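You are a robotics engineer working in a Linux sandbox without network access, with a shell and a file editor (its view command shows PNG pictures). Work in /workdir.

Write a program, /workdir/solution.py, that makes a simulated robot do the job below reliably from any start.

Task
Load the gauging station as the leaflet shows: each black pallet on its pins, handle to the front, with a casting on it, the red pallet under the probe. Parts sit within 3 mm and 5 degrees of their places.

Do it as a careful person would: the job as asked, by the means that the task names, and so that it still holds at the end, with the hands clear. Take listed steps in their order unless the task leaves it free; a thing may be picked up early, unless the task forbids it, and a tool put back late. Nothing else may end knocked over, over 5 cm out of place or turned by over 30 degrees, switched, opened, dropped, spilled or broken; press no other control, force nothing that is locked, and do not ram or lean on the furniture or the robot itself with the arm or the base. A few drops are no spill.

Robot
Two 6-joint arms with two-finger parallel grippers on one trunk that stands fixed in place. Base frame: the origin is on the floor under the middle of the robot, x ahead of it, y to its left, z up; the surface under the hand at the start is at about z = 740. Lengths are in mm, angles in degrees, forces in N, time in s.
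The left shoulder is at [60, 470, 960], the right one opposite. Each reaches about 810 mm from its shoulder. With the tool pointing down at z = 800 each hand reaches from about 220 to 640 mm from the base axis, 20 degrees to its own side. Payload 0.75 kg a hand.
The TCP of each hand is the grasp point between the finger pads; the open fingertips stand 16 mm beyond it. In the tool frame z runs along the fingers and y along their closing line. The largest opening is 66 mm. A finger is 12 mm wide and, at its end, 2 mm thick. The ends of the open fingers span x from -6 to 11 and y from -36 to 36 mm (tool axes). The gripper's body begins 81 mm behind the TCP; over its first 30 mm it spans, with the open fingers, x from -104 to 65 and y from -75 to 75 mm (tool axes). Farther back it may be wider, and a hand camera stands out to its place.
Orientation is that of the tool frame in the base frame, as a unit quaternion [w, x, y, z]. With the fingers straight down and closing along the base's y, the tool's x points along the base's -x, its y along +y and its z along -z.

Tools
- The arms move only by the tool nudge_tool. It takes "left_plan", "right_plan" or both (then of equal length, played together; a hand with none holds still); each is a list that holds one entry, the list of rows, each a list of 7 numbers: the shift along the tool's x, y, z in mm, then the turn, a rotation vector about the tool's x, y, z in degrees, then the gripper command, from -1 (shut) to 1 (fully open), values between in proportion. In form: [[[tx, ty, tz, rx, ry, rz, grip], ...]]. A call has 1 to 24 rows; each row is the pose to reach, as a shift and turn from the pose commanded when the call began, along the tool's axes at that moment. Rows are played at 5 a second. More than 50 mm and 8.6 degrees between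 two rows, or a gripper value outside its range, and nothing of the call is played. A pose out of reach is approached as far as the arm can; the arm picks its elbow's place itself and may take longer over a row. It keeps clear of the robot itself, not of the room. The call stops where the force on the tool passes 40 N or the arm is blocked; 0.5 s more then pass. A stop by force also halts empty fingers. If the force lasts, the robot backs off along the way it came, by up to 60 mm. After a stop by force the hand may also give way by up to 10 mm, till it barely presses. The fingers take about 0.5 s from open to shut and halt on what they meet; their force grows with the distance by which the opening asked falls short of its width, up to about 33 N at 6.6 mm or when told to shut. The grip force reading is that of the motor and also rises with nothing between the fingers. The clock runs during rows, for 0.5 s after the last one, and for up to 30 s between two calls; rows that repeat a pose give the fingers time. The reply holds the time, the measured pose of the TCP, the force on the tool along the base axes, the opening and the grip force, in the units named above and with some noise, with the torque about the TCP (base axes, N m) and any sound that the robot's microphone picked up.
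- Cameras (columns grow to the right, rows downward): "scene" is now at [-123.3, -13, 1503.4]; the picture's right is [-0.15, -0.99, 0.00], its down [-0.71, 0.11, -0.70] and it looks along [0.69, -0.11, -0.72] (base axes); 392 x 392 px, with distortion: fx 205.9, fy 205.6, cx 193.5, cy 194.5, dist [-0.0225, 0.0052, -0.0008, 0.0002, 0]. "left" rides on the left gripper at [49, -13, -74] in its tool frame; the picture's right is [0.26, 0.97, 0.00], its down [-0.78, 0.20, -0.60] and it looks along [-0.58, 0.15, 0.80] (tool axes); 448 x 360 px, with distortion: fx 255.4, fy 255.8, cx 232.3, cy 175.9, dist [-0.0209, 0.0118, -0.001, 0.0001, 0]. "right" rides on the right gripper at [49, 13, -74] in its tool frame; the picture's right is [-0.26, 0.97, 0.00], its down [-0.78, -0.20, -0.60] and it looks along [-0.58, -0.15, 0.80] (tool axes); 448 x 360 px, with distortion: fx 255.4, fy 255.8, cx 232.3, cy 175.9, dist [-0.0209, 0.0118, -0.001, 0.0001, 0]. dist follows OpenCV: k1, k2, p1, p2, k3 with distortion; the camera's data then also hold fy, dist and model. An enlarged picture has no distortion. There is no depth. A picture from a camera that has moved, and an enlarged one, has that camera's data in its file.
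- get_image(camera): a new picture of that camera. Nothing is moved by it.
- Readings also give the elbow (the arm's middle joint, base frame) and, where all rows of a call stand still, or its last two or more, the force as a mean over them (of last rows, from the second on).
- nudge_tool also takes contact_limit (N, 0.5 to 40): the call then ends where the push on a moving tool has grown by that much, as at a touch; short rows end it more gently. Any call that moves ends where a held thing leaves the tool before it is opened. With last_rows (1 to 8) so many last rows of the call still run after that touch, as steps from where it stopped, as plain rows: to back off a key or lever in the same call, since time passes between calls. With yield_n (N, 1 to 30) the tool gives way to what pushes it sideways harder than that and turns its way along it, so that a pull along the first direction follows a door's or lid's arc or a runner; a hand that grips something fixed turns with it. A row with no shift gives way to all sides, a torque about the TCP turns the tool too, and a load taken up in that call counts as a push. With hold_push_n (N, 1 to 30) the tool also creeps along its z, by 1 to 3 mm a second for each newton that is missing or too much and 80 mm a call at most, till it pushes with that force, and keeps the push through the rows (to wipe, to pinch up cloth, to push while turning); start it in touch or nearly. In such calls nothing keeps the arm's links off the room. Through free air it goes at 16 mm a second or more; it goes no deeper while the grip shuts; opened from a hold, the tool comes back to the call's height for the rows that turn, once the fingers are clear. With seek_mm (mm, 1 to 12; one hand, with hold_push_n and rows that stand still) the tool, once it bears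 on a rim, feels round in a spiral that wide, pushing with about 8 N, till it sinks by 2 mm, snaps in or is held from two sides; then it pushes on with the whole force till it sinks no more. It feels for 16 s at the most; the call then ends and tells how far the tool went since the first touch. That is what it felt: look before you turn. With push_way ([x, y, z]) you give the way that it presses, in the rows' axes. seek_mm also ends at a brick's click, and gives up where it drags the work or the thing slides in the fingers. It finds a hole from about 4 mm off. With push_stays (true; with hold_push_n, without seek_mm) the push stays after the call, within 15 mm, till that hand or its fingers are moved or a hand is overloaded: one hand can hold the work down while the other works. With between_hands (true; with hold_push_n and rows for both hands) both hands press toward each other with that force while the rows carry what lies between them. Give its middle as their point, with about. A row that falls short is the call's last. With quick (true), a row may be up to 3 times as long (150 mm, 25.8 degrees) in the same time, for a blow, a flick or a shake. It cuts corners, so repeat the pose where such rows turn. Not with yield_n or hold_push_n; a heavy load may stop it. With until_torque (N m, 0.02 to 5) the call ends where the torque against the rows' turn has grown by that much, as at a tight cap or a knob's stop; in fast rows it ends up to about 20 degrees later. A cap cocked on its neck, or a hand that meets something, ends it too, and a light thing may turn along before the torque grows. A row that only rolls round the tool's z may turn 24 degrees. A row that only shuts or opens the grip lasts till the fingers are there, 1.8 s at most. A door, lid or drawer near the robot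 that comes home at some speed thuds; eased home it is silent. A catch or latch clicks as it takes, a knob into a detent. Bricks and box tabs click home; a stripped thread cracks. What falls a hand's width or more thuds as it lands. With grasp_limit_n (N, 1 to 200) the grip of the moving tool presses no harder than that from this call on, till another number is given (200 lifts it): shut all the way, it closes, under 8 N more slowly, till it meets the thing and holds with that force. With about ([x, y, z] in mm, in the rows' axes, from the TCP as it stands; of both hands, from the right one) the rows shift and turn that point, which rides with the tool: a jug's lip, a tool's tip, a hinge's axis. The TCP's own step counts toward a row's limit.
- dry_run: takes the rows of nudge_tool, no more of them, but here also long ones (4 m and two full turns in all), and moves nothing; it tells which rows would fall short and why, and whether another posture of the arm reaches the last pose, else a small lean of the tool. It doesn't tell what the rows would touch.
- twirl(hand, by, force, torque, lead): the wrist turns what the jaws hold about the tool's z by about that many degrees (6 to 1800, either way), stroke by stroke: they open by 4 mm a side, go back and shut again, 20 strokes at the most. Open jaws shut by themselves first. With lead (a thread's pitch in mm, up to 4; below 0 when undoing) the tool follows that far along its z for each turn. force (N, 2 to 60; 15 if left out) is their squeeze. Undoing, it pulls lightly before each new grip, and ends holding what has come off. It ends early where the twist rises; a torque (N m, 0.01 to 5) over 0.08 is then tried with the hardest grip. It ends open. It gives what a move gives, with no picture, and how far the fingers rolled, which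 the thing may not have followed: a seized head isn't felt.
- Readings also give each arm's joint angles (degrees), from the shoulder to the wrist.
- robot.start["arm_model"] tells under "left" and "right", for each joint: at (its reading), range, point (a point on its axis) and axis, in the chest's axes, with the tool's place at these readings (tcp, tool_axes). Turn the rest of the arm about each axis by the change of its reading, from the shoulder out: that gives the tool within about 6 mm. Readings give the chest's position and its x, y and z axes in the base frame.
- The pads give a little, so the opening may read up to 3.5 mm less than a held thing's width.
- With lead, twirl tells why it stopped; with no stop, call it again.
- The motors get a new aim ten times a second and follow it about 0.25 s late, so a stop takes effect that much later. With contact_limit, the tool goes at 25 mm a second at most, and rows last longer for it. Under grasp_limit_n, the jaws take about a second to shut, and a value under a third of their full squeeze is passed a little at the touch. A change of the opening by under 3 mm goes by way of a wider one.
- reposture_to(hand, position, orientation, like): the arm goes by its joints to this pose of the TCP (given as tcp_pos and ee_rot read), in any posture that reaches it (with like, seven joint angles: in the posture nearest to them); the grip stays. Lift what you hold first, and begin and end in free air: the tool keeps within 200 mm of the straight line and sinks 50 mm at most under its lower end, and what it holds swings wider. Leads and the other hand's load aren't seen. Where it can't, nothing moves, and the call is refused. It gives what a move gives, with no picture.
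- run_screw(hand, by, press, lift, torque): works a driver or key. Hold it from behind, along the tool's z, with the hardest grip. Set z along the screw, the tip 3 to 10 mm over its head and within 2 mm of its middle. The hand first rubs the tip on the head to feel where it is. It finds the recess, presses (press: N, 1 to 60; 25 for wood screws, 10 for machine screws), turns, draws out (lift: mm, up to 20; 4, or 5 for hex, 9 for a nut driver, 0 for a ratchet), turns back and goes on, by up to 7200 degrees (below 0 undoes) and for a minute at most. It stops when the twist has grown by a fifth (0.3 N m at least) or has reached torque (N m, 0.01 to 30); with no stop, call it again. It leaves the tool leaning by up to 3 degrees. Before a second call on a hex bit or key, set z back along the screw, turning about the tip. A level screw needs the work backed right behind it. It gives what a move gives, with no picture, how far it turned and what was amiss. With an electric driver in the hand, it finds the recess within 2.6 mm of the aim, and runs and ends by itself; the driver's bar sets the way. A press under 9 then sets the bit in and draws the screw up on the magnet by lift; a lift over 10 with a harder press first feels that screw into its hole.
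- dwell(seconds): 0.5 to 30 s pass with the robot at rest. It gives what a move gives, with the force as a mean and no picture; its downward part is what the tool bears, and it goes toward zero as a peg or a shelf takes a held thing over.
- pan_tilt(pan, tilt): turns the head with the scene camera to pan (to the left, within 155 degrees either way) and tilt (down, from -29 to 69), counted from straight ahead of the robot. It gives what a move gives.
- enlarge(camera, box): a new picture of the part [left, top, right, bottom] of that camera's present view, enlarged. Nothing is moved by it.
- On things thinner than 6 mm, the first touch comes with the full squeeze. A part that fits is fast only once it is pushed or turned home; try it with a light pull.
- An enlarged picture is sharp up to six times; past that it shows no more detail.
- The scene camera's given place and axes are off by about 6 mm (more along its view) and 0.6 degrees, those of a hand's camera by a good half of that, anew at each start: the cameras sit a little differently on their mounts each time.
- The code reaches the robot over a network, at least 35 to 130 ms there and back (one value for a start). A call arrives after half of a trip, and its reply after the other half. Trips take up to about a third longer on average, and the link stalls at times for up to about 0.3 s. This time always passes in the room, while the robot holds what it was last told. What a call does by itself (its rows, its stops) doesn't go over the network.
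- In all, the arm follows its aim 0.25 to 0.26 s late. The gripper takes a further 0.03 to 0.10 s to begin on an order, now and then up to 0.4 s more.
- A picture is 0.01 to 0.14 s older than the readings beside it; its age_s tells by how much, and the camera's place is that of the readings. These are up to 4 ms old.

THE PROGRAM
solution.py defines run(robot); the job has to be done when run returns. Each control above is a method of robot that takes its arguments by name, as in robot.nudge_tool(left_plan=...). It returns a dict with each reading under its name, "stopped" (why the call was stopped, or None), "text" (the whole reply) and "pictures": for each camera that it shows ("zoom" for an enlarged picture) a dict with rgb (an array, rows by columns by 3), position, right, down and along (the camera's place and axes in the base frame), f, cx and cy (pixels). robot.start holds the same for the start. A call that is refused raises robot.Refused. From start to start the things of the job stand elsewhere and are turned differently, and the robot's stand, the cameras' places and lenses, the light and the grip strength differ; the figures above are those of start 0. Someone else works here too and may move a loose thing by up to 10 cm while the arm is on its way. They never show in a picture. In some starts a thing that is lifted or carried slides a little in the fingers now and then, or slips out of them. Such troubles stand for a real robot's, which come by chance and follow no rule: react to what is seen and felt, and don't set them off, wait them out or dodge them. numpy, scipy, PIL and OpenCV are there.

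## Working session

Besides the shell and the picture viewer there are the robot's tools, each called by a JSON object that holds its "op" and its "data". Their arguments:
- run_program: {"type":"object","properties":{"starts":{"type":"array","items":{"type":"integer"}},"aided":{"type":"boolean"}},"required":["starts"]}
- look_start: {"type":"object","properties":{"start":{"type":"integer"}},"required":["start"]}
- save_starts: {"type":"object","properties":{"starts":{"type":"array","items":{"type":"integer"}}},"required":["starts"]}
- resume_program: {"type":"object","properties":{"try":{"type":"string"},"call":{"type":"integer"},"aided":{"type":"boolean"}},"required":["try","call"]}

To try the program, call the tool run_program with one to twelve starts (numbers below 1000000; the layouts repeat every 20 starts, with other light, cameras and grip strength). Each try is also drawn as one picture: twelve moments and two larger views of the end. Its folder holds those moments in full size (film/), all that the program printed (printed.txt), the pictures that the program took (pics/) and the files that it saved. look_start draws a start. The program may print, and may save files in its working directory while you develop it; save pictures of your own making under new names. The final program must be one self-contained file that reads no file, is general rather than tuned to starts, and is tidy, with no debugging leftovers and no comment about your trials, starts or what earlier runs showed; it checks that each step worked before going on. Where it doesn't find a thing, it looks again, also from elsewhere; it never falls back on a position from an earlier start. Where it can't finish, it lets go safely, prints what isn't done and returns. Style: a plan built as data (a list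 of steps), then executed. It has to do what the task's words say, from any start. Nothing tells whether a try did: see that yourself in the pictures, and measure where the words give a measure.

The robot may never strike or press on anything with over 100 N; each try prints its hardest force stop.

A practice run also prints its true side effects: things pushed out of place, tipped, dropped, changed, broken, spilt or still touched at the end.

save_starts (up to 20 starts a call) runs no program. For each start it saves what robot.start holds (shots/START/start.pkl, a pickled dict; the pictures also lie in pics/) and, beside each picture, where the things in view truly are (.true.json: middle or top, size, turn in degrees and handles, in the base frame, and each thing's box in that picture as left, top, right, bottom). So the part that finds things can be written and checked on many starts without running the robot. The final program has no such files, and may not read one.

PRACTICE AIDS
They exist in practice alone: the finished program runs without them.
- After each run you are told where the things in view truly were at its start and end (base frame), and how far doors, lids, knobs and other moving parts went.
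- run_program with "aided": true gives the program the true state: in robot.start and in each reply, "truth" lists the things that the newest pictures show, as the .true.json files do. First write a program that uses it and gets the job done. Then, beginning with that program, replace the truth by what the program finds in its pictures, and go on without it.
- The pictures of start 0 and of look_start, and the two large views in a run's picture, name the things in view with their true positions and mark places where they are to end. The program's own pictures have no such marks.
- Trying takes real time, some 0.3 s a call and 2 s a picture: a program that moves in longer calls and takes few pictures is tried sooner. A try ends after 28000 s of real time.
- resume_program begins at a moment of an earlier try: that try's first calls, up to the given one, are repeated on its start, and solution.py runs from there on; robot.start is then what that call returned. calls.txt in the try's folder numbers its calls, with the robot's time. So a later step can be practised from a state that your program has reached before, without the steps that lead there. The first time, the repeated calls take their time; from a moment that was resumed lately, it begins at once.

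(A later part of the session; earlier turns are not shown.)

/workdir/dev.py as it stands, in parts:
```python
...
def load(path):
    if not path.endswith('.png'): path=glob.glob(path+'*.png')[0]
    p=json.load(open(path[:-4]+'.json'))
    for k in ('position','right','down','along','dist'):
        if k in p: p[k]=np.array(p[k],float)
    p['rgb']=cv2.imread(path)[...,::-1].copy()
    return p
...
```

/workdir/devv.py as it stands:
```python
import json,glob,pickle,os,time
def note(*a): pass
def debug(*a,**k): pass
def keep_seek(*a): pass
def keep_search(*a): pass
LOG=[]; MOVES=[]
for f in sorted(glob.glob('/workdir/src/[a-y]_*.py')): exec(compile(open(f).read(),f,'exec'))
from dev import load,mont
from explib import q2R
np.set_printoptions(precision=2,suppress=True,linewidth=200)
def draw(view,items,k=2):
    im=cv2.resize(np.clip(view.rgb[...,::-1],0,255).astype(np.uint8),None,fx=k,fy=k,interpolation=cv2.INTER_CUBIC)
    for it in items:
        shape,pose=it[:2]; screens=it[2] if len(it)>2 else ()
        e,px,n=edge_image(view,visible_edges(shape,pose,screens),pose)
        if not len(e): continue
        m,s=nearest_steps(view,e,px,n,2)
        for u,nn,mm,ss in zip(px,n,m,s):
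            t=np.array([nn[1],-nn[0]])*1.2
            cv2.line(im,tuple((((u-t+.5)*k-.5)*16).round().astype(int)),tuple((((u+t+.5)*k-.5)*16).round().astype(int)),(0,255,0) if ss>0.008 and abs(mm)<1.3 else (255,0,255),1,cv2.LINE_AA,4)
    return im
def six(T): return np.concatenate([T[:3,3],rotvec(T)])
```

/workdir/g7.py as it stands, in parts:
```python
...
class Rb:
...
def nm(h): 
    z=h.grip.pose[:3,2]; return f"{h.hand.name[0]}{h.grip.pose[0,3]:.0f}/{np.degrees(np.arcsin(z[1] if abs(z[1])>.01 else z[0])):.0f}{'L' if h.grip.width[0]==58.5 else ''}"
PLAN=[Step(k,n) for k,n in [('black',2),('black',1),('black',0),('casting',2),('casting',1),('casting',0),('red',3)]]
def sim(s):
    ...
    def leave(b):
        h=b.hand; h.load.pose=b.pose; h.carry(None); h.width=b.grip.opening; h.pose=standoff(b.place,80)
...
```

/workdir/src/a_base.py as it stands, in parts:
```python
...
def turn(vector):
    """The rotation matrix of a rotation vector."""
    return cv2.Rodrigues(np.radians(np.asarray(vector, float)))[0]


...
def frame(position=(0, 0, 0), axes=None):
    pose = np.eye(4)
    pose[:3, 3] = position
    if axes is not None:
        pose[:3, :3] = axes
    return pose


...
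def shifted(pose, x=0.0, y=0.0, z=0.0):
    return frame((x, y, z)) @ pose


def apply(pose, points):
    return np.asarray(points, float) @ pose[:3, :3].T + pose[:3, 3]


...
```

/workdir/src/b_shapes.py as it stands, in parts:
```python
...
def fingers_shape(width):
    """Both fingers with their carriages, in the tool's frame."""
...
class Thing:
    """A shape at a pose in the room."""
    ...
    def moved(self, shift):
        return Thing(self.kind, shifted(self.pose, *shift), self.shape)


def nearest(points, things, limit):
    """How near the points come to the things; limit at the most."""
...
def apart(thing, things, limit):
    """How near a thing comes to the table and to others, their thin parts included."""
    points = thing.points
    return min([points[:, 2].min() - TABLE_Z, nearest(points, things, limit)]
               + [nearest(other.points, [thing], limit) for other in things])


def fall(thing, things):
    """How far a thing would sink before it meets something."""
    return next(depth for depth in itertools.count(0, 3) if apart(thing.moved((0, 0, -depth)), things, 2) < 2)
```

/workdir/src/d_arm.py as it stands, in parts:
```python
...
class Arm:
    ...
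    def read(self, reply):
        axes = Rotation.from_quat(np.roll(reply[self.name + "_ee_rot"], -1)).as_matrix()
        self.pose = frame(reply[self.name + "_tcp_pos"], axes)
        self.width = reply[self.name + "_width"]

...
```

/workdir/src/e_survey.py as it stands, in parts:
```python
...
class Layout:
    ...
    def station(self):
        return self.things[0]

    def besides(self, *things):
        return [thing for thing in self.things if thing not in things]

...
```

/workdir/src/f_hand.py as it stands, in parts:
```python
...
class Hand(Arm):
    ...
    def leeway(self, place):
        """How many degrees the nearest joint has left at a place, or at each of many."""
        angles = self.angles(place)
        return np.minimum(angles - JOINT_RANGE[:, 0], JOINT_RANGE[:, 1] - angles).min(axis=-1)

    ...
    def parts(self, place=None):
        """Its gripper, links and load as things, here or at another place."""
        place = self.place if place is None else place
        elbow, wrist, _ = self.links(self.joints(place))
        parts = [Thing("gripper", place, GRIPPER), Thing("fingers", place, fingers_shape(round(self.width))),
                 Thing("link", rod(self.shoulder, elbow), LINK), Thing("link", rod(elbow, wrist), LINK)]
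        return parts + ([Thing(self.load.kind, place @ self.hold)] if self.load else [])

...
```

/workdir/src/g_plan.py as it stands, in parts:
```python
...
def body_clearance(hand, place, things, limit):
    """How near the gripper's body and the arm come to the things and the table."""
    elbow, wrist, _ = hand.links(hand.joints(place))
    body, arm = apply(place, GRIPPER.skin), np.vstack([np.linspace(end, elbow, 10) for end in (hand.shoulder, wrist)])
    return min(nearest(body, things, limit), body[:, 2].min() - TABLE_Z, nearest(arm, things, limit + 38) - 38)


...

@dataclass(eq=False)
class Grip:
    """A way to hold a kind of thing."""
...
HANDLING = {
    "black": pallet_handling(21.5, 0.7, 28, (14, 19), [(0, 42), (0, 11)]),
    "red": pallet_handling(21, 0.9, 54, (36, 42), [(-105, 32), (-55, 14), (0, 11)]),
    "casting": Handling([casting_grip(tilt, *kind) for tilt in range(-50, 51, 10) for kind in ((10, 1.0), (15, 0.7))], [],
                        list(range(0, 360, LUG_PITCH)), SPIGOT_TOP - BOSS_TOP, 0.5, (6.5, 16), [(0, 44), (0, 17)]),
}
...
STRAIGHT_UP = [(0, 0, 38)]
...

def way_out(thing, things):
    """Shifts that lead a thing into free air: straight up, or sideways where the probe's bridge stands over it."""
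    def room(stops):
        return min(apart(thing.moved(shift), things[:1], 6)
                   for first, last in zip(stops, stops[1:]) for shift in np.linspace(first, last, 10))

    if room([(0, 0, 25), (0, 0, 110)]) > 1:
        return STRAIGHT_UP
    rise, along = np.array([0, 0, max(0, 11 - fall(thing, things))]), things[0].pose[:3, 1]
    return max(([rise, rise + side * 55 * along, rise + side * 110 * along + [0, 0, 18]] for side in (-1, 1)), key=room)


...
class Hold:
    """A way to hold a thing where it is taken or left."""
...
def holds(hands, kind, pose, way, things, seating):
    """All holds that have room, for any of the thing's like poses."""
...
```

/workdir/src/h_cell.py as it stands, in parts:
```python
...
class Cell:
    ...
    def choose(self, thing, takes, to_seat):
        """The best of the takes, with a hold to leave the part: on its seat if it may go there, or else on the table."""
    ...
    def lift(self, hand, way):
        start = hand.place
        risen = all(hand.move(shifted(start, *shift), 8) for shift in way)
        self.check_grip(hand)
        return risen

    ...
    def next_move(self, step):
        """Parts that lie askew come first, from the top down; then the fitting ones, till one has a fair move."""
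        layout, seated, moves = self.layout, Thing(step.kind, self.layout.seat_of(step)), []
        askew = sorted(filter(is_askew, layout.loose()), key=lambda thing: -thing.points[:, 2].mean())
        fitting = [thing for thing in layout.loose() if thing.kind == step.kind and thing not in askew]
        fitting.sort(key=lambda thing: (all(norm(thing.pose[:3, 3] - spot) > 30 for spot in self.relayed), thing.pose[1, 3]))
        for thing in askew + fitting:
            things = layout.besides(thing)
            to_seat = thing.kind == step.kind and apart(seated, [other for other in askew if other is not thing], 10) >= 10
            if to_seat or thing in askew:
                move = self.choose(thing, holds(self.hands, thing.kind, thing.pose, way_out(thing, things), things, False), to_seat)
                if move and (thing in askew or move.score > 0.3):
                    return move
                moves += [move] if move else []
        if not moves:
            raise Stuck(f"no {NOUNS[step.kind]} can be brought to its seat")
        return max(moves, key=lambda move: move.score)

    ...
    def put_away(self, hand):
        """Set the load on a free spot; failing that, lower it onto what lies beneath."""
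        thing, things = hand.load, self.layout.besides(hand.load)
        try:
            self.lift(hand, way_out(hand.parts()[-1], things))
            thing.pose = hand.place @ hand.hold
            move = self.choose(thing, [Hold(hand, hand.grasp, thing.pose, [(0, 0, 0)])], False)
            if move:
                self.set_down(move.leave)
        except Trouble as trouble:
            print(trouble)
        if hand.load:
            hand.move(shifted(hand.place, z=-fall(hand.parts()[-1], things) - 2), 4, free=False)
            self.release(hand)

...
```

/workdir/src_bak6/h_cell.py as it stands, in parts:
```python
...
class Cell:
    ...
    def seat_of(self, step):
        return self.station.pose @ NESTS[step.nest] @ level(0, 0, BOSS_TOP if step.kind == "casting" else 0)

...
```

{"op": "run_program", "data": {"starts": [608,611,601,614,605,603,607,609]}}

```text
start 608: the program ran to its end; ended at 1024 s after 485 calls; force stops 0; side effects: none; picture: runs/054_start608/film.png
truly, at the start (base frame, mm): small pallet middle [367.0, 331.0, 757.0], turned -175.0 degrees; small casting middle [364.0, -33.0, 754.0], turned -62.0 degrees; small pallet middle [596.0, 321.0, 757.0], turned -3.0 degrees; small casting middle [378.0, -127.0, 754.0], turned -45.0 degrees; small pallet middle [368.0, -405.0, 757.0], turned -13.0 degrees; small casting middle [401.0, -220.0, 754.0], turned -28.0 degrees; small master pallet middle [507.0, -445.0, 759.0], turned 18.0 degrees; casting tray middle [378.0, -127.0, 747.0], turned -79.0 degrees
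truly, at the end (base frame, mm): small pallet middle [536.0, 35.0, 819.0], turned -90.0 degrees; small casting middle [561.0, 135.0, 834.0], turned -30.0 degrees; small pallet middle [536.0, 135.0, 819.0], turned -91.0 degrees; small casting middle [560.0, 35.0, 834.0], turned -30.0 degrees; small pallet middle [536.0, -65.0, 819.0], turned -90.0 degrees; small casting middle [561.0, -65.0, 834.0], turned -30.0 degrees; small master pallet middle [560.0, -234.0, 779.0], turned 0.0 degrees
The right arm was stopped: stopped in row 9 (right hand): the held thing left the tool; the commanded pose is now the measured one
For the black pallet in the right nest: the black pallet has slipped out of the fingers.
For the casting in the middle nest: the casting has slipped out of the fingers.
For the red pallet under the probe: the red pallet has slipped out of the fingers.
The right arm was stopped: stopped in row 9 (right hand): the held thing left the tool; the commanded pose is now the measured one
For the red pallet under the probe: the red pallet has slipped out of the fingers.
For the red pallet under the probe: the red pallet has slipped out of the fingers.
For the red pallet under the probe: the red pallet has slipped out of the fingers.
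The station is loaded.

start 611: the program ran to its end; ended at 1157 s after 538 calls; force stops 0; side effects: none; picture: runs/054_start611/film.png
truly, at the start (base frame, mm): small pallet middle [251.0, 345.0, 757.0], turned 174.0 degrees; small casting middle [272.0, 145.0, 754.0], turned -69.0 degrees; small pallet middle [444.0, 413.0, 757.0], turned 86.0 degrees; small casting middle [292.0, 47.0, 754.0], turned 27.0 degrees; small pallet middle [299.0, -212.0, 757.0], turned 28.0 degrees; small casting middle [283.0, -45.0, 754.0], turned -35.0 degrees; small master pallet middle [471.0, -317.0, 759.0], turned 152.0 degrees; casting tray middle [273.0, 50.0, 747.0], turned -86.0 degrees; leaflet middle [693.0, 208.0, 873.0], turned -73.0 degrees
truly, at the end (base frame, mm): small pallet middle [436.0, 135.0, 819.0], turned -90.0 degrees; small casting middle [460.0, 235.0, 834.0], turned -90.0 degrees; small pallet middle [436.0, 235.0, 819.0], turned -90.0 degrees; small casting middle [460.0, 135.0, 834.0], turned 30.0 degrees; small pallet middle [436.0, 35.0, 819.0], turned -90.0 degrees; small casting middle [460.0, 35.0, 834.0], turned -30.0 degrees; small master pallet middle [460.0, -134.0, 779.0], turned 0.0 degrees
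For the black pallet in the right nest: the right hand doesn't see the black pallet.
For the black pallet in the right nest: the black pallet has slipped out of the fingers.
For the black pallet in the middle nest: the black pallet has slipped out of the fingers.
The left arm was stopped: stopped in row 11 (left hand): the held thing left the tool; the commanded pose is now the measured one
For the black pallet in the middle nest: the black pallet has slipped out of the fingers.
The left arm was stopped: stopped in row 11 (left hand): the held thing left the tool; the commanded pose is now the measured one
For the black pallet in the middle nest: the black pallet has slipped out of the fingers.
For the black pallet in the middle nest: the fingers don't close rightly on the black pallet.
For the black pallet in the middle nest: the black pallet has slipped out of the fingers.
For the black pallet in the middle nest: the black pallet has slipped out of the fingers.
The right arm was stopped: stopped in row 14 (right hand): the held thing left the tool; the commanded pose is now the measured one
For the red pallet under the probe: the red pallet has slipped out of the fingers.
The station is loaded.

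start 601: the program ran to its end; ended at 1047 s after 483 calls; force stops 0; side effects: none; picture: runs/054_start601/film.png
truly, at the start (base frame, mm): small pallet middle [253.0, 131.0, 757.0], turned -163.0 degrees; small casting middle [268.0, -90.0, 754.0], turned -71.0 degrees; small pallet middle [423.0, 218.0, 757.0], turned 152.0 degrees; small casting middle [268.0, -185.0, 754.0], turned -54.0 degrees; small pallet middle [246.0, -444.0, 757.0], turned 1.0 degrees; small casting middle [276.0, -280.0, 754.0], turned -37.0 degrees; small master pallet middle [442.0, -527.0, 759.0], turned 63.0 degrees; casting tray middle [268.0, -185.0, 747.0], turned -88.0 degrees; leaflet middle [681.0, 61.0, 873.0], turned -81.0 degrees
truly, at the end (base frame, mm): small pallet middle [436.0, -65.0, 819.0], turned -90.0 degrees; small casting middle [460.0, 35.0, 834.0], turned -150.0 degrees; small pallet middle [436.0, 35.0, 819.0], turned -90.0 degrees; small casting middle [460.0, -65.0, 834.0], turned -90.0 degrees; small pallet middle [436.0, -165.0, 819.0], turned -90.0 degrees; small casting middle [460.0, -165.0, 834.0], turned -30.0 degrees; small master pallet middle [460.0, -334.0, 779.0], turned 0.0 degrees
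For the black pallet in the right nest: the black pallet has slipped out of the fingers.
The right arm was stopped: stopped in row 11 (right hand): the held thing left the tool; the commanded pose is now the measured one
For the black pallet in the right nest: the black pallet has slipped out of the fingers.
For the black pallet in the right nest: the black pallet has slipped out of the fingers.
For the casting in the middle nest: the casting has slipped out of the fingers.
For the red pallet under the probe: the red pallet has slipped out of the fingers.
The station is loaded.

start 614: the program ran to its end; ended at 2126 s after 601 calls; force stops 0; side effects: pl cover was dropped, not set down; pl cover was dropped, not set down; picture: runs/054_start614/film.png
truly, at the start (base frame, mm): small pallet middle [371.0, 272.0, 757.0], turned -174.0 degrees; small casting middle [395.0, -30.0, 754.0], turned -74.0 degrees; small pallet middle [562.0, 264.0, 757.0], turned 160.0 degrees; small casting middle [389.0, -125.0, 754.0], turned -57.0 degrees; small pallet middle [368.0, -417.0, 757.0], turned 4.0 degrees; small casting middle [394.0, -229.0, 754.0], turned 56.0 degrees; small master pallet middle [540.0, -451.0, 759.0], turned -122.0 degrees; casting tray middle [389.0, -125.0, 747.0], turned -91.0 degrees
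truly, at the end (base frame, mm): small pallet middle [536.0, 85.0, 819.0], turned -90.0 degrees; small casting middle [561.0, 85.0, 834.0], turned -90.0 degrees; small pallet middle [536.0, -115.0, 819.0], turned -91.0 degrees; small casting middle [561.0, -15.0, 834.0], turned 30.0 degrees; small pallet middle [536.0, -15.0, 819.0], turned -90.0 degrees; small casting middle [560.0, -115.0, 834.0], turned 90.0 degrees; small master pallet middle [560.0, -284.0, 779.0], turned 0.0 degrees
For the black pallet in the right nest: the right hand doesn't see the black pallet.
For the black pallet in the right nest: the black pallet has slipped out of the fingers.
The right arm was stopped: stopped in row 9 (right hand): the held thing left the tool; the commanded pose is now the measured one
For the black pallet in the middle nest: the black pallet has slipped out of the fingers.
The right arm was stopped: stopped in row 10 (right hand): the held thing left the tool; the commanded pose is now the measured one
For the black pallet in the middle nest: the black pallet has slipped out of the fingers.
For the casting in the right nest: the casting has slipped out of the fingers.
For the casting in the left nest: the casting has slipped out of the fingers.
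The station is loaded.

start 605: the program ran to its end; ended at 147 s after 71 calls; force stops 0; side effects: none; picture: runs/054_start605/film.png
truly, at the start (base frame, mm): small pallet middle [283.0, 367.0, 757.0], turned -178.0 degrees; small casting middle [284.0, 151.0, 754.0], turned -77.0 degrees; small pallet middle [493.0, 352.0, 757.0], turned 175.0 degrees; small casting middle [289.0, 52.0, 754.0], turned 7.0 degrees; small pallet middle [320.0, -332.0, 757.0], turned 19.0 degrees; small casting middle [262.0, -55.0, 754.0], turned -117.0 degrees; small master pallet middle [497.0, -340.0, 759.0], turned -92.0 degrees; casting tray middle [273.0, 57.0, 747.0], turned -94.0 degrees
truly, at the end (base frame, mm): small pallet middle [283.0, 367.0, 757.0], turned -178.0 degrees; small casting middle [284.0, 151.0, 754.0], turned -77.0 degrees; small pallet middle [493.0, 352.0, 757.0], turned 175.0 degrees; small casting middle [289.0, 52.0, 754.0], turned 7.0 degrees; small pallet middle [403.0, -112.0, 791.0], turned -74.0 degrees; small casting middle [262.0, -55.0, 754.0], turned -117.0 degrees; small master pallet middle [497.0, -340.0, 759.0], turned -92.0 degrees
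For the black pallet in the right nest: the black pallet has slipped out of the fingers.
For the black pallet in the right nest: the black pallet has slipped out of the fingers.
Giving up: no black pallet can be brought to its seat.
Not done: black pallet in the right nest.
Not done: black pallet in the middle nest.
Not done: black pallet in the left nest.
Not done: casting in the right nest.
Not done: casting in the middle nest.
Not done: casting in the left nest.
Not done: red pallet under the probe.

start 603: the program ran to its end; ended at 1397 s after 487 calls; force stops 0; side effects: none; picture: runs/054_start603/film.png
truly, at the start (base frame, mm): small pallet middle [250.0, 403.0, 757.0], turned -175.0 degrees; small casting middle [294.0, 145.0, 754.0], turned -81.0 degrees; small pallet middle [412.0, 429.0, 757.0], turned 179.0 degrees; small casting middle [277.0, 52.0, 754.0], turned -64.0 degrees; small pallet middle [255.0, -198.0, 757.0], turned 10.0 degrees; small casting middle [256.0, -52.0, 754.0], turned -89.0 degrees; small master pallet middle [410.0, -321.0, 759.0], turned -67.0 degrees; casting tray middle [277.0, 52.0, 747.0], turned -98.0 degrees; leaflet middle [703.0, 219.0, 873.0], turned -92.0 degrees
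truly, at the end (base frame, mm): small pallet middle [436.0, 135.0, 819.0], turned -90.0 degrees; small casting middle [460.0, 134.0, 834.0], turned -90.0 degrees; small pallet middle [436.0, 235.0, 819.0], turned -90.0 degrees; small casting middle [460.0, 35.0, 834.0], turned -91.0 degrees; small pallet middle [436.0, 35.0, 819.0], turned -89.0 degrees; small casting middle [465.0, -27.0, 778.0], turned -3.0 degrees; small master pallet middle [410.0, -321.0, 759.0], turned -67.0 degrees
For the black pallet in the middle nest: the black pallet has slipped out of the fingers.
For the black pallet in the middle nest: the black pallet has slipped out of the fingers.
For the black pallet in the middle nest: the black pallet has slipped out of the fingers.
For the casting in the right nest: the casting doesn't sit right.
For the casting in the right nest: the casting has slipped out of the fingers.
Giving up: no casting can be brought to its seat.
Not done: casting in the left nest.
Not done: red pallet under the probe.

start 607: the program ran to its end; ended at 784 s after 360 calls; force stops 0; side effects: none; picture: runs/054_start607/film.png
truly, at the start (base frame, mm): small pallet middle [249.0, 173.0, 757.0], turned -171.0 degrees; small casting middle [275.0, -26.0, 754.0], turned -68.0 degrees; small pallet middle [438.0, 296.0, 757.0], turned 159.0 degrees; small casting middle [279.0, -121.0, 754.0], turned -51.0 degrees; small pallet middle [281.0, -370.0, 757.0], turned -2.0 degrees; small casting middle [292.0, -215.0, 754.0], turned -34.0 degrees; small master pallet middle [450.0, -431.0, 759.0], turned -113.0 degrees; casting tray middle [279.0, -121.0, 747.0], turned -85.0 degrees
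truly, at the end (base frame, mm): small pallet middle [436.0, -15.0, 819.0], turned -90.0 degrees; small casting middle [460.0, 85.0, 834.0], turned -90.0 degrees; small pallet middle [436.0, 85.0, 819.0], turned -90.0 degrees; small casting middle [461.0, -15.0, 834.0], turned -30.0 degrees; small pallet middle [436.0, -115.0, 819.0], turned -90.0 degrees; small casting middle [460.0, -116.0, 834.0], turned -30.0 degrees; small master pallet middle [460.0, -284.0, 779.0], turned 0.0 degrees
For the casting in the left nest: the casting has slipped out of the fingers.
The station is loaded.

start 609: the program ran to its end; ended at 1017 s after 475 calls; force stops 0; side effects: none; picture: runs/054_start609/film.png
truly, at the start (base frame, mm): small pallet middle [259.0, 307.0, 757.0], turned 178.0 degrees; small casting middle [274.0, 12.0, 754.0], turned -69.0 degrees; small pallet middle [473.0, 335.0, 757.0], turned 180.0 degrees; small casting middle [294.0, -73.0, 754.0], turned -9.0 degrees; small pallet middle [294.0, -344.0, 757.0], turned 29.0 degrees; small casting middle [287.0, -177.0, 754.0], turned -35.0 degrees; small master pallet middle [521.0, -386.0, 759.0], turned -96.0 degrees; casting tray middle [276.0, -83.0, 747.0], turned -86.0 degrees
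truly, at the end (base frame, mm): small pallet middle [436.0, 35.0, 819.0], turned -90.0 degrees; small casting middle [460.0, 135.0, 834.0], turned -89.0 degrees; small pallet middle [436.0, 135.0, 819.0], turned -90.0 degrees; small casting middle [459.0, 35.0, 834.0], turned -31.0 degrees; small pallet middle [436.0, -65.0, 819.0], turned -90.0 degrees; small casting middle [460.0, -65.0, 834.0], turned -31.0 degrees; small master pallet middle [460.0, -234.0, 779.0], turned 0.0 degrees
For the black pallet in the middle nest: the black pallet has slipped out of the fingers.
For the casting in the right nest: the casting has slipped out of the fingers.
For the casting in the middle nest: the casting has slipped out of the fingers.
For the red pallet under the probe: the red pallet has slipped out of the fingers.
For the red pallet under the probe: the right hand doesn't get round the red pallet.
For the red pallet under the probe: the right hand doesn't get round the red pallet.
The station is loaded.
```

```bash
cd /workdir; grep -v "^check" runs/054_start605/dbg.txt | cut -c1-230 | tail -32; ls runs/054_start605; echo; grep -v "^check" runs/054_start603/dbg.txt | cut -c1-200 | grep -B32 -A30 "sit right"
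```

```text
TROUBLE the black pallet has slipped out of the fingers
search kept 1
   find black [(0.84, 159), (0.62, 119), (0.47, 63), (0.43, 72), (0.41, 60)]
   found black [335.97 -51.88 753.78   1.72   1.81  80.98] 0.84 159 raw z 756.0 tilt 2.0
4 survey 
things s l t r b b c c c b?
===== black pallet in the right nest 93 call 42
move black left 0.46 raw 0.45 0.56 grip z [ 0.   -0.64 -0.77] at -0.0 seat from [335.97 -51.88 753.78   1.72   1.81  80.98]
5 left sights black 0.87/117
   corr left q [-76.3  42.5  73.5  41.7  57.2 -88. ] shift [3.68 4.68 3.03] twist [-0.29 -0.08  2.54]
6 left sights black 0.78/111
   corr left q [-74.6  46.8  73.4  44.7  50.5 -89.6] shift [3.53 4.29 2.94] twist [-0.33  0.14  2.59]
   at grip [ 0.25 -0.75  3.6  -0.1   0.15  0.05]
   at grip [-0.89 -0.84  2.92 -0.24  0.12 -0.32]
   at grip [-2.25 -0.68  2.88 -0.02  0.42  0.07]
   width 16.8
INJECT black 38 42 call 58
LOST at [454.88 -19.29 847.93  -0.09   0.05   2.11] width 0.2
TROUBLE the black pallet has slipped out of the fingers
search kept 2
   find black [(0.47, 85), (0.55, 37), (0.74, 14), (0.39, 72), (0.43, 47)]
   find black [(0.6, 67), (1.0, 12), (0.52, 79), (0.7, 30), (0.51, 71)]
   find black [(0.48, 80), (0.48, 73), (0.43, 90), (0.43, 88), (0.44, 80)]
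   find black [(0.51, 84), (0.57, 59), (0.56, 61), (0.48, 90), (0.56, 58)]
   find black [(0.68, 48), (0.71, 39), (0.55, 77), (0.52, 91), (0.63, 52)]
   find black [(0.86, 49), (0.65, 100), (0.82, 47), (0.7, 43), (0.54, 89)]
   find black [(0.91, 164), (0.91, 164), (0.9, 163), (0.9, 163), (0.9, 163)]
   found black [428.11 -97.47 781.96  28.83 -10.    12.36] 0.91 164 raw z 783.0 tilt 30.0
7 survey 
things s l t r b b c c c b?
===== black pallet in the right nest 340 call 71
340 133
calls.pkl
calls.txt
d001.jpg
d002.jpg
d003.jpg
d004.jpg
d005.jpg
d006.jpg
d007.jpg
dbg.txt
film
film.png
log.pkl
pics
printed.txt
search01.pkl
search02.pkl
seeks.pkl
solution.py

64 survey 
things s l t r b* b* c c c b*
===== casting in the right nest 738 call 281
move casting left 0.51 raw 0.35 0.52 grip z [ 0.5   0.   -0.87] at -2.0 seat from [255.32 -54.05 744.     0.     0.     1.5 ]
65 left sights casting 0.95/148
   corr left q [-58.1  36.2  83.5 -34.3  49.9  80.3] shift [-3.8  -0.59 -4.04] twist [ 0.93 -2.68 -4.69]
66 left sights casting 0.96/144
   corr left q [-59.   42.3  83.  -40.5  44.1  81.5] shift [-5.16 -0.44 -4.33] twist [ 0.58 -2.72 -4.75]
   at grip [-0.47  1.43 -0.42  0.18  0.1   0.22]
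   width 54.3
67 right sights station 0.93/212
   corr right q [30.6 29.2 55.4 35.3 82.8 88.3] shift [ -3.91   5.78 -11.22] twist [-5.06 -4.37  0.97]
68 right casting 0.95/136
   off [3.14 1.2  3.47 0.59 1.32 1.84]
69 right sights station 0.92/372
   corr right q [30.6 29.2 55.4 35.3 82.8 88.3] shift [ -4.12   6.89 -11.28] twist [-5.28 -4.33  0.88]
70 right casting 0.92/125
   off [ 0.   -0.26 -1.57 -0.1  -0.31  0.17]
   LOAD [-0.6  -1.2  44.24 -0.15 -0.39  0.01] shift [-2.8  -3.2  -2.38] twist [ 1.75 -2.56 -2.76] el 79.0 aim [0. 0.]
71 right casting 0.93/133
   off [ 0.01 -0.5  -0.12 -0.04  0.01 -0.07]
   LOAD [ 0.01 -1.66 17.91 -0.38  0.03 -0.2 ] shift [-3.21 -3.45 -2.5 ] twist [ 1.73 -2.52 -2.83] el 80.0 aim [0. 0.]
72 right casting 0.93/133
   off [ 0.03 -0.07 -0.06 -0.04  0.12  0.05]
   LOAD [ 0.08 -0.58 17.56 -0.15  0.06  0.08] shift [-3.23 -3.54 -2.55] twist [ 1.81 -2.43 -2.78] el 80.0 aim [0. 0.]
73 right casting 0.93/125
   off [-3.36 -0.26  0.62 -0.78 10.96  0.25]
   TURNED [-1.47  0.08  0.13  0.55 10.96 -0.61]
   LOAD [-0.91  0.65  3.37 -0.71 10.6   0.33] shift [-3.23 -3.54 -2.55] twist [ 1.81 -2.43 -2.78] el 81.0 aim [0. 0.]
74 right casting 0.95/140
   off [-0.92  0.71  3.24 -0.56 10.43  0.42]
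   FINAL [-0.92  0.71  3.24 -0.56 10.43  0.42]
TROUBLE the casting doesn't sit right
75 survey 
things s l t r b* b* c? c c b*
===== casting in the right nest 795 call 322
move casting left 0.93 raw 0.77 0.61 grip z [ 0.5   0.   -0.87] at -2.0 seat from [459.31  34.42 827.24   4.95   9.74 -59.38]
76 left sights casting 0.88/136
   corr left q [-45.1  34.9  66.7  -6.2  60.   16.4] shift [-1.47 -1.18 -2.64] twist [ 1.66 -2.59 -3.43]
77 left sights casting 0.87/131
   corr left q [-44.7  39.4  67.9  -8.8  54.3  14.6] shift [-2.19 -2.01 -3.11] twist [ 1.73 -2.57 -3.7 ]
   at grip [ 0.31 -0.01  1.32 -0.06 -0.28 -0.07]
   width 53.8
INJECT casting 9 21 call 334
LOST at [465.74  18.06 869.26   1.44   5.72 -36.27] width 0.0
TROUBLE the casting has slipped out of the fingers
search kept 16
   find casting [(0.39, 51), (0.33, 40), (0.35, 30), (0.46, 12), (0.3, 39)]
   find casting [(0.48, 49), (0.47, 52), (0.44, 55), (0.45, 42), (0.43, 46)]
   find casting [(0.64, 21), (0.63, 19), (0.37, 49), (0.46, 26), (0.47, 23)]
   find casting [(0.84, 27), (0.61, 70), (0.59, 57), (0.57, 65), (0.59, 56)]
   find casting [(0.62, 60), (0.77, 23), (0.54, 59), (0.72, 23), (0.59, 26)]
   find casting [(0.59, 59), (0.57, 55), (0.74, 23), (0.58, 42), (0.52, 55)]
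   find casting [(0.56, 59), (0.81, 17), (0.69, 27), (0.71, 20), (0.47, 57)]
   find casting [(0.58, 44), (0.49, 59), (0.61, 31), (0.48, 57), (0.75, 15)]
78 survey 
79 left sights station 0.90/481
   corr left q [-75.4  34.3  56.6  36.9  82.4 118.7] shift [ 0.54 -4.23  4.66] twist [ 2.17 -1.74 -2.1 ]
search kept 17
   find casting [(0.45, 30), (0.32, 42), (0.25, 33), (0.26, 28), (0.2, 21)]
   find casting [(0.47, 55), (0.59, 16), (0.41, 45), (0.41, 32), (0.52, 15)]
   find casting [(0.15, 11), (0.06, 3), (0.03, 1), (0.0, 0), (0.0, 0)]
   find casting [(0.5, 13), (0.37, 29), (0.33, 41), (0.33, 41), (0.32, 40)]
```

```bash
cd /workdir && python3 - <<'E'
import cv2
im=cv2.imread('runs/054_start605/d007.jpg'); print(im.shape)
h,w=im.shape[:2]
c=im[int(h*.25):int(h*.8),int(w*.3):int(w*.75)]
cv2.imwrite('view/a.png',cv2.resize(c,None,fx=2,fy=2,interpolation=cv2.INTER_CUBIC))
E
```

```text
(623, 1190, 3)
```

View /workdir/view/a.png

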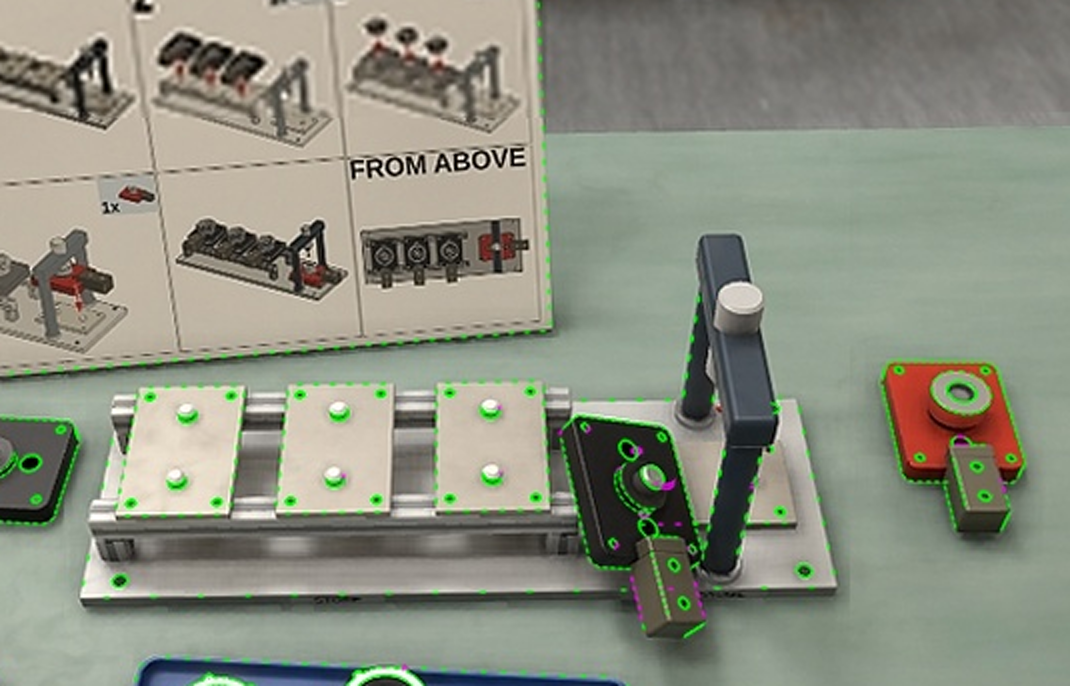

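```bash
cd /workdir && cat dbg.py | head -60; cat > k1.py <<'E'
from g7 import *
d=pickle.load(open('runs/054_start605/search02.pkl','rb')); print(type(d),len(d),[type(x) for x in d])
E
python3 k1.py
```

```text
# ---- development only
import os, pickle, time
T0=time.time(); LOG=[]; MOVES=[]; CALLS=[]
np.set_printoptions(precision=2,suppress=True,linewidth=200)
_N=[0]
def _draw(view,items,k=1.5):
    im=cv2.resize(np.clip(view.rgb[...,::-1],0,255).astype(np.uint8),None,fx=k,fy=k,interpolation=cv2.INTER_CUBIC)
    for it in items:
        shape,pose=it[:2]; screens=it[2] if len(it)>2 else ()
        e,px,n=edge_image(view,visible_edges(shape,pose,screens),pose)
        if not len(e): continue
        m,s=nearest_steps(view,e,px,n,2)
        for u,nn,mm,ss in zip(px,n,m,s):
            t=np.array([nn[1],-nn[0]])*1.2
            cv2.line(im,tuple((((u-t+.5)*k-.5)*16).round().astype(int)),tuple((((u+t+.5)*k-.5)*16).round().astype(int)),(0,255,0) if ss>0.008 and abs(mm)<1.3 else (255,0,255),1,cv2.LINE_AA,4)
    return im
def debug(name,view,items,*fits,k=1.5):
    _N[0]+=1
    im=_draw(view,items,k); txt=f'{_N[0]} {name} '+' '.join(f'{f.share:.2f}/{f.count}' for f in fits)
    cv2.putText(im,txt,(4,16),0,.55,(0,0,0),3); cv2.putText(im,txt,(4,16),0,.55,(0,255,255),1)
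    cv2.imwrite(f'd{_N[0]:03d}.jpg',im); note(txt)
_LOG=open('dbg.txt','w')
def note(*a): print(*a,file=_LOG,flush=True)
def six(T): return np.concatenate([T[:3,3],rotvec(T)])

SEEKS=[]; _SH={}
def keep_seek(views,kind,expected,screens,reach,best,shape):
    for sh,_,_ in screens: _SH[id(sh)]=[h.points for h in sh.hulls]
    SEEKS.append(dict(n=_N[0],edges=shape.edges.astype(np.float32) if kind not in SHAPES else None,views=[(v.pose[:3,3],v.f,v.centre) for v in views],kind=kind,expected=expected,screens=[(id(s),p,m) for s,p,m in screens],reach=reach,pose=best.pose,share=best.share,count=best.count))
class _Counting:
    def __init__(self, robot): self._r=robot; self.calls=0; self.start=robot.start; self.Refused=robot.Refused
    def __getattr__(self, name):
        f=getattr(self._r,name)
        def g(**k):
            self.calls+=1
            r=f(**k); CALLS.append((self.calls,name,k,{a:b for a,b in r.items() if a!='pictures'}))
            if r.get('stopped') or 'as far as the arm can' in r['text']: note('STOP call',self.calls,r['text'][:420].replace('\n',' | '))
            return r
        return g
if 'run' in globals():
    _run=run
    def run(robot):
        try: return _run(_Counting(robot))
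        finally: pickle.dump(CALLS, open('calls.pkl', 'wb')); pickle.dump((LOG,MOVES), open('log.pkl', 'wb')); pickle.dump((SEEKS,_SH), open('seeks.pkl', 'wb'))
def hand_hold(hold): return inv(hold.grip.pose)
_K=[0]
def keep_search(layout,view,before):
    if any(t.kind in PARTS for t in layout.doubted):
        _K[0]+=1; v=dict(view.__dict__,blurs={},rgb=np.clip(view.rgb,0,255).astype(np.uint8))
        pickle.dump(dict(view=v,things=[(t.kind,t.pose) for t in layout.things],doubted=[(t.kind,t.pose) for t in layout.doubted],before=[(t.pose) for t in before]),open(f'search{_K[0]:02d}.pkl','wb')); note('search kept',_K[0])
<class 'dict'> 4 [<class 'str'>, <class 'str'>, <class 'str'>, <class 'str'>]
```

```bash
cd /workdir && cat > k1.py <<'E'
from g7 import *
d=pickle.load(open('runs/054_start605/search02.pkl','rb'))
C=sim(5); L=C.layout; L.things=[Thing(k,p) for k,p in d['things']]
t=Thing('black',frame((428.11,-97.47,781.96),turn((28.83,-10,12.36)))); L.things.append(t); th=L.besides(t)
print(six(L.station.pose))
w=way_out(t,th); print('way',w)
T=holds(C.hands,'black',t.pose,w,th,False); print([(nm(h),round(h.score,2)) for h in T])
T=holds(C.hands,'black',t.pose,[(0,0,1)],th,False); print([(nm(h),round(h.score,2)) for h in T])
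for hand in C.hands:
  for g in HANDLING['black'].grips+HANDLING['black'].makeshifts:
    p=t.pose@g.pose; lw=hand.leeway(p)
    if lw>0: print(nm(Hold(hand,g,t.pose,w)),g.pose[:3,2].round(2),'lee',lw.round(),'fing',round(nearest(apply(p,fingers_shape(g.opening).skin),th,11),1),'body',round(body_clearance(hand,p,th,24),1))
E
python3 k1.py | head -70
```

```text
[460.03  87.48 740.     0.     0.     0.05]
way [array([ 0,  0, 11]), array([  0.05, -55.  ,  11.  ]), array([   0.09, -110.  ,   29.  ])]
[]
[('l-69/-50', np.float64(0.26)), ('l-69/-50', np.float64(0.06)), ('r-69/-30', np.float64(0.13)), ('r-69/-40', np.float64(0.52)), ('r-69/-50', np.float64(0.52)), ('r-69/-50', np.float64(0.52)), ('r-69/-40', np.float64(0.36)), ('r-69/-30', np.float64(0.16)), ('r-0/-40', np.float64(0.17)), ('r-0/-50', np.float64(0.46)), ('r-7/-33', np.float64(0.09))]
l-69/-50 [ 0.   -0.77 -0.64] lee 6.0 fing 11 body 23.1
l-69/-50 [-0.   -0.77 -0.64] lee 1.0 fing 11 body 17.3
l0/-50 [-0.   -0.77 -0.64] lee 0.0 fing 11 body 1.5
r-69/50 [-0.    0.77 -0.64] lee 15.0 fing -6.6 body -41.1
r-69/40 [-0.    0.64 -0.77] lee 18.0 fing -9.1 body -13.7
r-69/30 [-0.    0.5  -0.87] lee 19.0 fing -7.0 body 7.1
r-69/20 [-0.    0.34 -0.94] lee 24.0 fing -8.9 body -5.5
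r-69/10 [-0.    0.17 -0.98] lee 14.0 fing -9.2 body -8.4
r-69/0 [ 0.  0. -1.] lee 7.0 fing -8.9 body -9.4
r-69/-10 [ 0.   -0.17 -0.98] lee 8.0 fing -7.8 body -8.6
r-69/-20 [ 0.   -0.34 -0.94] lee 17.0 fing -2.3 body -8.8
r-69/-30 [ 0.   -0.5  -0.87] lee 21.0 fing 6.7 body 7.8
r-69/-40 [ 0.   -0.64 -0.77] lee 15.0 fing 11 body 16.8
r-69/-50 [ 0.   -0.77 -0.64] lee 12.0 fing 11 body 23.1
r-69/-50 [-0.   -0.77 -0.64] lee 23.0 fing 11 body 17.3
r-69/-40 [-0.   -0.64 -0.77] lee 28.0 fing 11 body 13.1
r-69/-30 [-0.   -0.5  -0.87] lee 29.0 fing 11 body 8.5
r-69/-20 [-0.   -0.34 -0.94] lee 18.0 fing 1.4 body -4.2
r-69/-10 [-0.   -0.17 -0.98] lee 9.0 fing -7.8 body -9.9
r-69/0 [ 0.  0. -1.] lee 7.0 fing -7.1 body -8.6
r-69/10 [ 0.    0.17 -0.98] lee 14.0 fing -8.3 body -11.3
r-69/20 [ 0.    0.34 -0.94] lee 10.0 fing -6.5 body -2.6
r-69/30 [ 0.    0.5  -0.87] lee 1.0 fing -9.2 body 8.4
r0/50 [-0.    0.77 -0.64] lee 13.0 fing -7.6 body -21.2
r0/40 [-0.    0.64 -0.77] lee 20.0 fing -6.7 body -7.6
r0/30 [-0.    0.5  -0.87] lee 25.0 fing -9.5 body -8.7
r0/20 [-0.    0.34 -0.94] lee 28.0 fing -10.0 body -10.8
r0/10 [-0.    0.17 -0.98] lee 20.0 fing -7.9 body -10.5
r0/0 [ 0.  0. -1.] lee 16.0 fing -6.8 body -9.7
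r-0/-10 [ 0.   -0.17 -0.98] lee 19.0 fing -8.1 body -11.7
r-0/-20 [ 0.   -0.34 -0.94] lee 26.0 fing -2.2 body -11.2
r-0/-30 [ 0.   -0.5  -0.87] lee 28.0 fing 4.3 body -4.8
r-0/-40 [ 0.   -0.64 -0.77] lee 24.0 fing 11 body 10.4
r-0/-50 [ 0.   -0.77 -0.64] lee 18.0 fing 11 body 20.6
r0/-50 [-0.   -0.77 -0.64] lee 17.0 fing 11 body 1.5
r0/-40 [-0.   -0.64 -0.77] lee 23.0 fing 11 body -11.0
r0/-30 [-0.   -0.5  -0.87] lee 28.0 fing 8.7 body -9.1
r0/-20 [-0.   -0.34 -0.94] lee 27.0 fing -1.1 body -8.4
r0/-10 [-0.   -0.17 -0.98] lee 19.0 fing -7.6 body -10.5
r0/0 [ 0.  0. -1.] lee 16.0 fing -9.8 body -10.3
r-0/10 [ 0.    0.17 -0.98] lee 20.0 fing -8.4 body -9.4
r-0/20 [ 0.    0.34 -0.94] lee 27.0 fing -8.5 body -11.1
r-0/30 [ 0.    0.5  -0.87] lee 16.0 fing -6.4 body -8.1
r-0/40 [ 0.    0.64 -0.77] lee 9.0 fing -7.4 body 2.5
r-0/50 [ 0.    0.77 -0.64] lee 5.0 fing -7.6 body -2.5
r-72/-20L [ 0.27 -0.34 -0.9 ] lee 7.0 fing 1.1 body -6.1
r12/-40 [-0.64  0.   -0.77] lee 6.0 fing -5.3 body -12.3
r10/-30 [-0.5   0.   -0.87] lee 16.0 fing -3.7 body -12.3
r8/-20 [-0.34  0.   -0.94] lee 23.0 fing -5.5 body -10.4
r5/-10 [-0.17  0.   -0.98] lee 29.0 fing -6.7 body -10.4
r3/0 [ 0.  0. -1.] lee 16.0 fing 1.0 body -8.9
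r-0/10 [ 0.17  0.   -0.98] lee 2.0 fing -7.8 body -11.7
r8/-27 [-0.45 -0.45 -0.77] lee 11.0 fing 2.3 body -11.7
r7/-21 [-0.35 -0.35 -0.87] lee 19.0 fing -4.5 body -12.0
r6/-14 [-0.24 -0.24 -0.94] lee 25.0 fing -4.2 body -9.3
r4/-7 [-0.12 -0.12 -0.98] lee 29.0 fing -4.4 body -10.9
r2/0 [ 0.  0. -1.] lee 16.0 fing -6.9 body -11.4
r-0/7 [ 0.12  0.12 -0.98] lee 10.0 fing -6.3 body -11.6
r-2/14 [ 0.24  0.24 -0.94] lee 10.0 fing -4.0 body -10.7
r-10/-33 [ 0.54 -0.54 -0.64] lee 28.0 fing 9.9 body -6.0
r-8/-27 [ 0.45 -0.45 -0.77] lee 20.0 fing 2.2 body -10.0
r-7/-21 [ 0.35 -0.35 -0.87] lee 9.0 fing -5.0 body -9.8
r-6/-14 [ 0.24 -0.24 -0.94] lee 3.0 fing -9.1 body -10.0
r-4/-7 [ 0.12 -0.12 -0.98] lee 6.0 fing -6.9 body -9.0
r-2/0 [ 0.  0. -1.] lee 16.0 fing -9.2 body -9.5
r0/7 [-0.12  0.12 -0.98] lee 14.0 fing -7.5 body -9.5
```

```bash
cd /workdir && python3 - <<'E'
p='src/g_plan.py'; s=open(p).read()
a=s.index('def way_out('); b=s.index('@dataclass\nclass Hold')
s=s[:a]+'''def ways_out(thing, things):
    """Rows of shifts that lead a thing into free air, the best first: straight up, unless the probe's bridge is in the way."""
    def room(stops):
        return [apart(thing.moved(shift), things[:1], 4)
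                for first, last in zip(stops, stops[1:]) for shift in np.linspace(first, last, 10)]

    if min(room([(0, 0, 25), (0, 0, 110)])) > 1:
        return [STRAIGHT_UP]
    rise = np.array([0, 0, max(0, 11 - fall(thing, things))])
    steps = [things[0].pose[:3, :3] @ step for step in ((0, -55, 0), (0, 55, 0), (-40, 0, 10), (0, -12, 22), (0, 12, 22))]
    ways = [[rise, rise + step, rise + 2 * step + [0, 0, 18]] for step in steps]
    return sorted(ways, key=lambda way: -np.mean(room(way)))[:3]


'''+s[b:]
open(p,'w').write(s)
p='src/h_cell.py'; s=open(p).read()
s=s.replace("self.lift(hand, way_out(hand.parts()[-1], things))","self.lift(hand, ways_out(hand.parts()[-1], things)[0])")
s=s.replace('''                move = self.choose(thing, holds(self.hands, thing.kind, thing.pose, way_out(thing, things), things, False), to_seat)
''','''                choices = (holds(self.hands, thing.kind, thing.pose, way, things, False) for way in ways_out(thing, things))
                move = self.choose(thing, next(filter(None, choices), []), to_seat)
''')
open(p,'w').write(s)
E
cat > k1.py <<'E'
from g7 import *
d=pickle.load(open('runs/054_start605/search02.pkl','rb'))
C=sim(5); L=C.layout; L.things=[Thing(k,p) for k,p in d['things']]
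t=Thing('black',frame((428.11,-97.47,781.96),turn((28.83,-10,12.36)))); L.things.append(t); th=L.besides(t)
def show(t,th):
  for w in ways_out(t,th):
    r=[apart(t.moved(shift), th[:1], 4) for first, last in zip(w, w[1:]) for shift in np.linspace(first, last, 10)]
    T=holds(C.hands,t.kind,t.pose,w,th,False); print(np.round(w).tolist(),np.round(r,0),[(nm(h),round(float(h.score),2)) for h in T][:8])
show(t,th)
m=C.next_move(PLAN[0]); print(nm(m.take),m.score,m.leave.seating,six(m.leave.pose))
for dz,dy,tilt in ((0,0,0),(7,0,0),(7,-10,3),(11,-50,0),(4,3,4)):
    print('red',dz,dy,tilt); t2=Thing('red',shifted(L.seat_of(PLAN[-1]),0,dy,dz)@frame(axes=turn((0,tilt,0)))); show(t2,[x for x in th if x.kind!='red'])
E
python3 k1.py
```

```text
[[0.0, 0.0, 11.0], [-0.0, 12.0, 33.0], [-0.0, 24.0, 73.0]] [2. 1. 4. 4. 4. 4. 4. 4. 4. 4. 4. 4. 4. 4. 4. 4. 4. 4. 4. 4.] [('l-69/-50', 0.26), ('l-69/-50', 0.06), ('r-69/-30', 0.13), ('r-69/-40', 0.52), ('r-69/-50', 0.52), ('r-69/-50', 0.52), ('r-69/-40', 0.36), ('r-69/-30', 0.16)]
[[0.0, 0.0, 11.0], [-40.0, -0.0, 21.0], [-80.0, -0.0, 49.0]] [2. 1. 2. 4. 3. 3. 4. 4. 4. 4. 4. 4. 4. 4. 4. 4. 4. 4. 4. 4.] [('l-69/-50', 0.26), ('r-69/-30', 0.13), ('r-69/-40', 0.37), ('r-69/-50', 0.24), ('r-69/-50', 0.52), ('r-69/-40', 0.36), ('r-69/-30', 0.16), ('r-0/-40', 0.17)]
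[[0.0, 0.0, 11.0], [0.0, -12.0, 33.0], [0.0, -24.0, 73.0]] [ 2. -0. -1. -2. -3. -5. -6. -6. -7. -7. -7. -7. -6. -6. -8. -8. -8. -8. -8. -9.] [('r-69/-50', 0.17), ('r-69/-50', 0.39), ('r-69/-40', 0.22), ('r-0/-50', 0.09)]
l-69/-50 0.5092449045561025 True [460.11 -12.52 802.     0.     0.     0.05]
red 0 0 0
[[0.0, 0.0, 11.0], [0.0, -55.0, 11.0], [0.0, -110.0, 29.0]] [4 4 4 4 4 4 4 4 4 4 4 4 4 4 4 4 4 4 4 4] [('r-72/10L', 0.08), ('r-73/17L', 0.15), ('r-73/-10L', 0.09), ('r-10/50', 0.12), ('r-14/50', 0.13)]
[[0.0, 0.0, 11.0], [-0.0, 12.0, 33.0], [-0.0, 24.0, 73.0]] [ 4.  4.  4.  4.  4.  4.  4.  4.  1. -1. -1. -5. -4. -3. -2. -1. -6. -6. -7. -4.] []
[[0.0, 0.0, 11.0], [0.0, -12.0, 33.0], [0.0, -24.0, 73.0]] [ 4.  4.  4.  4.  4.  4.  4.  4.  1. -1. -1. -5. -6. -6. -5. -1. -6. -6. -7. -4.] [('r-72/10L', 0.08), ('r-73/17L', 0.15), ('r-73/-10L', 0.09), ('r-10/50', 0.12), ('r-14/50', 0.13)]
red 7 0 0
[[0.0, 0.0, 5.0], [0.0, -55.0, 5.0], [0.0, -110.0, 23.0]] [4 4 4 4 4 4 4 4 4 4 4 4 4 4 4 4 4 4 4 4] [('r-72/10L', 0.08), ('r-73/17L', 0.15), ('r-73/-10L', 0.09), ('r-73/-20L', 0.01), ('r-8/40', 0.05), ('r-10/50', 0.15), ('r-14/50', 0.13)]
[[0.0, 0.0, 5.0], [-0.0, 12.0, 27.0], [-0.0, 24.0, 67.0]] [ 4.  4.  4.  4.  4.  4.  4.  3.  0. -2. -2. -6. -4. -3. -2. -2. -7. -6. -8. -4.] []
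[[0.0, 0.0, 5.0], [0.0, -12.0, 27.0], [0.0, -24.0, 67.0]] [ 4.  4.  4.  4.  4.  4.  4.  3.  0. -2. -2. -6. -5. -6. -4. -2. -7. -6. -8. -4.] [('r-72/10L', 0.08), ('r-73/17L', 0.15), ('r-73/-10L', 0.09), ('r-73/-20L', 0.01), ('r-8/40', 0.05), ('r-10/50', 0.15), ('r-14/50', 0.13)]
red 7 -10 3
[[0.0, 0.0, 8.0], [0.0, -55.0, 8.0], [0.0, -110.0, 26.0]] [4 4 4 4 4 4 4 4 4 4 4 4 4 4 4 4 4 4 4 4] [('r-72/20L', 0.15), ('r-72/10L', 0.23), ('r-73/17L', 0.29), ('r-73/-10L', 0.24), ('r-73/-20L', 0.09), ('r-8/40', 0.05), ('r-10/50', 0.16), ('r-14/50', 0.19)]
[[0.0, 0.0, 8.0], [0.0, -12.0, 30.0], [0.0, -24.0, 70.0]] [ 4.  4.  4.  4.  4.  4.  3.  1. -2. -3. -3. -1.  0.  1.  0. -4. -8. -5. -7. -2.] [('r-72/20L', 0.15), ('r-72/10L', 0.23), ('r-73/17L', 0.29), ('r-73/-10L', 0.24), ('r-73/-20L', 0.1), ('r-72/-20L', 0.07), ('r-72/-10L', 0.11), ('r-8/40', 0.05)]
[[0.0, 0.0, 8.0], [-0.0, 55.0, 8.0], [-0.0, 110.0, 26.0]] [ 4.  4.  4.  4.  4.  4.  4.  4.  1. -5. -5. -6. -6. -6. -6. -6. -7. -8. -6. -8.] []
red 11 -50 0
[[0.0, 0.0, 0.0], [0.0, -55.0, 0.0], [0.0, -110.0, 18.0]] [4 4 4 4 4 4 4 4 4 4 4 4 4 4 4 4 4 4 4 4] [('r-69/30', 0.58), ('r-69/20', 0.92), ('r-69/10', 0.96), ('r-69/0', 1.0), ('r-69/-10', 0.96), ('r-69/-20', 0.46), ('r-69/-20', 0.42), ('r-69/-10', 0.15)]
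[[0.0, 0.0, 0.0], [0.0, -12.0, 22.0], [0.0, -24.0, 62.0]] [4 4 4 4 4 4 4 4 4 4 4 4 4 4 4 4 4 4 4 4] [('r-69/30', 0.58), ('r-69/20', 0.92), ('r-69/10', 0.96), ('r-69/0', 1.0), ('r-69/-10', 0.96), ('r-69/-20', 0.69), ('r-69/-30', 0.28), ('r-69/-40', 0.33)]
[[0.0, 0.0, 0.0], [-0.0, 55.0, 0.0], [-0.0, 110.0, 18.0]] [ 4.  4.  4.  4.  4.  4.  4.  4.  4.  4.  4.  4.  4.  4.  4.  4. -1. -5. -6. -6.] []
red 4 3 4
[[0.0, 0.0, 11.0], [0.0, -55.0, 11.0], [0.0, -110.0, 29.0]] [4 4 4 4 4 4 4 4 4 4 4 4 4 4 4 4 4 4 4 4] [('r-10/50', 0.04)]
[[0.0, 0.0, 11.0], [-0.0, 12.0, 33.0], [-0.0, 24.0, 73.0]] [ 4.  4.  4.  4.  4.  4.  1. -1. -3. -2. -2. -2. -2. -1. -2. -7. -5. -8. -3. -3.] []
[[0.0, 0.0, 11.0], [0.0, -12.0, 33.0], [0.0, -24.0, 73.0]] [ 4.  4.  4.  4.  4.  4.  2.  0. -2. -5. -5. -7. -6. -6. -2. -5. -8. -7. -7. -6.] [('r-10/50', 0.04)]
```

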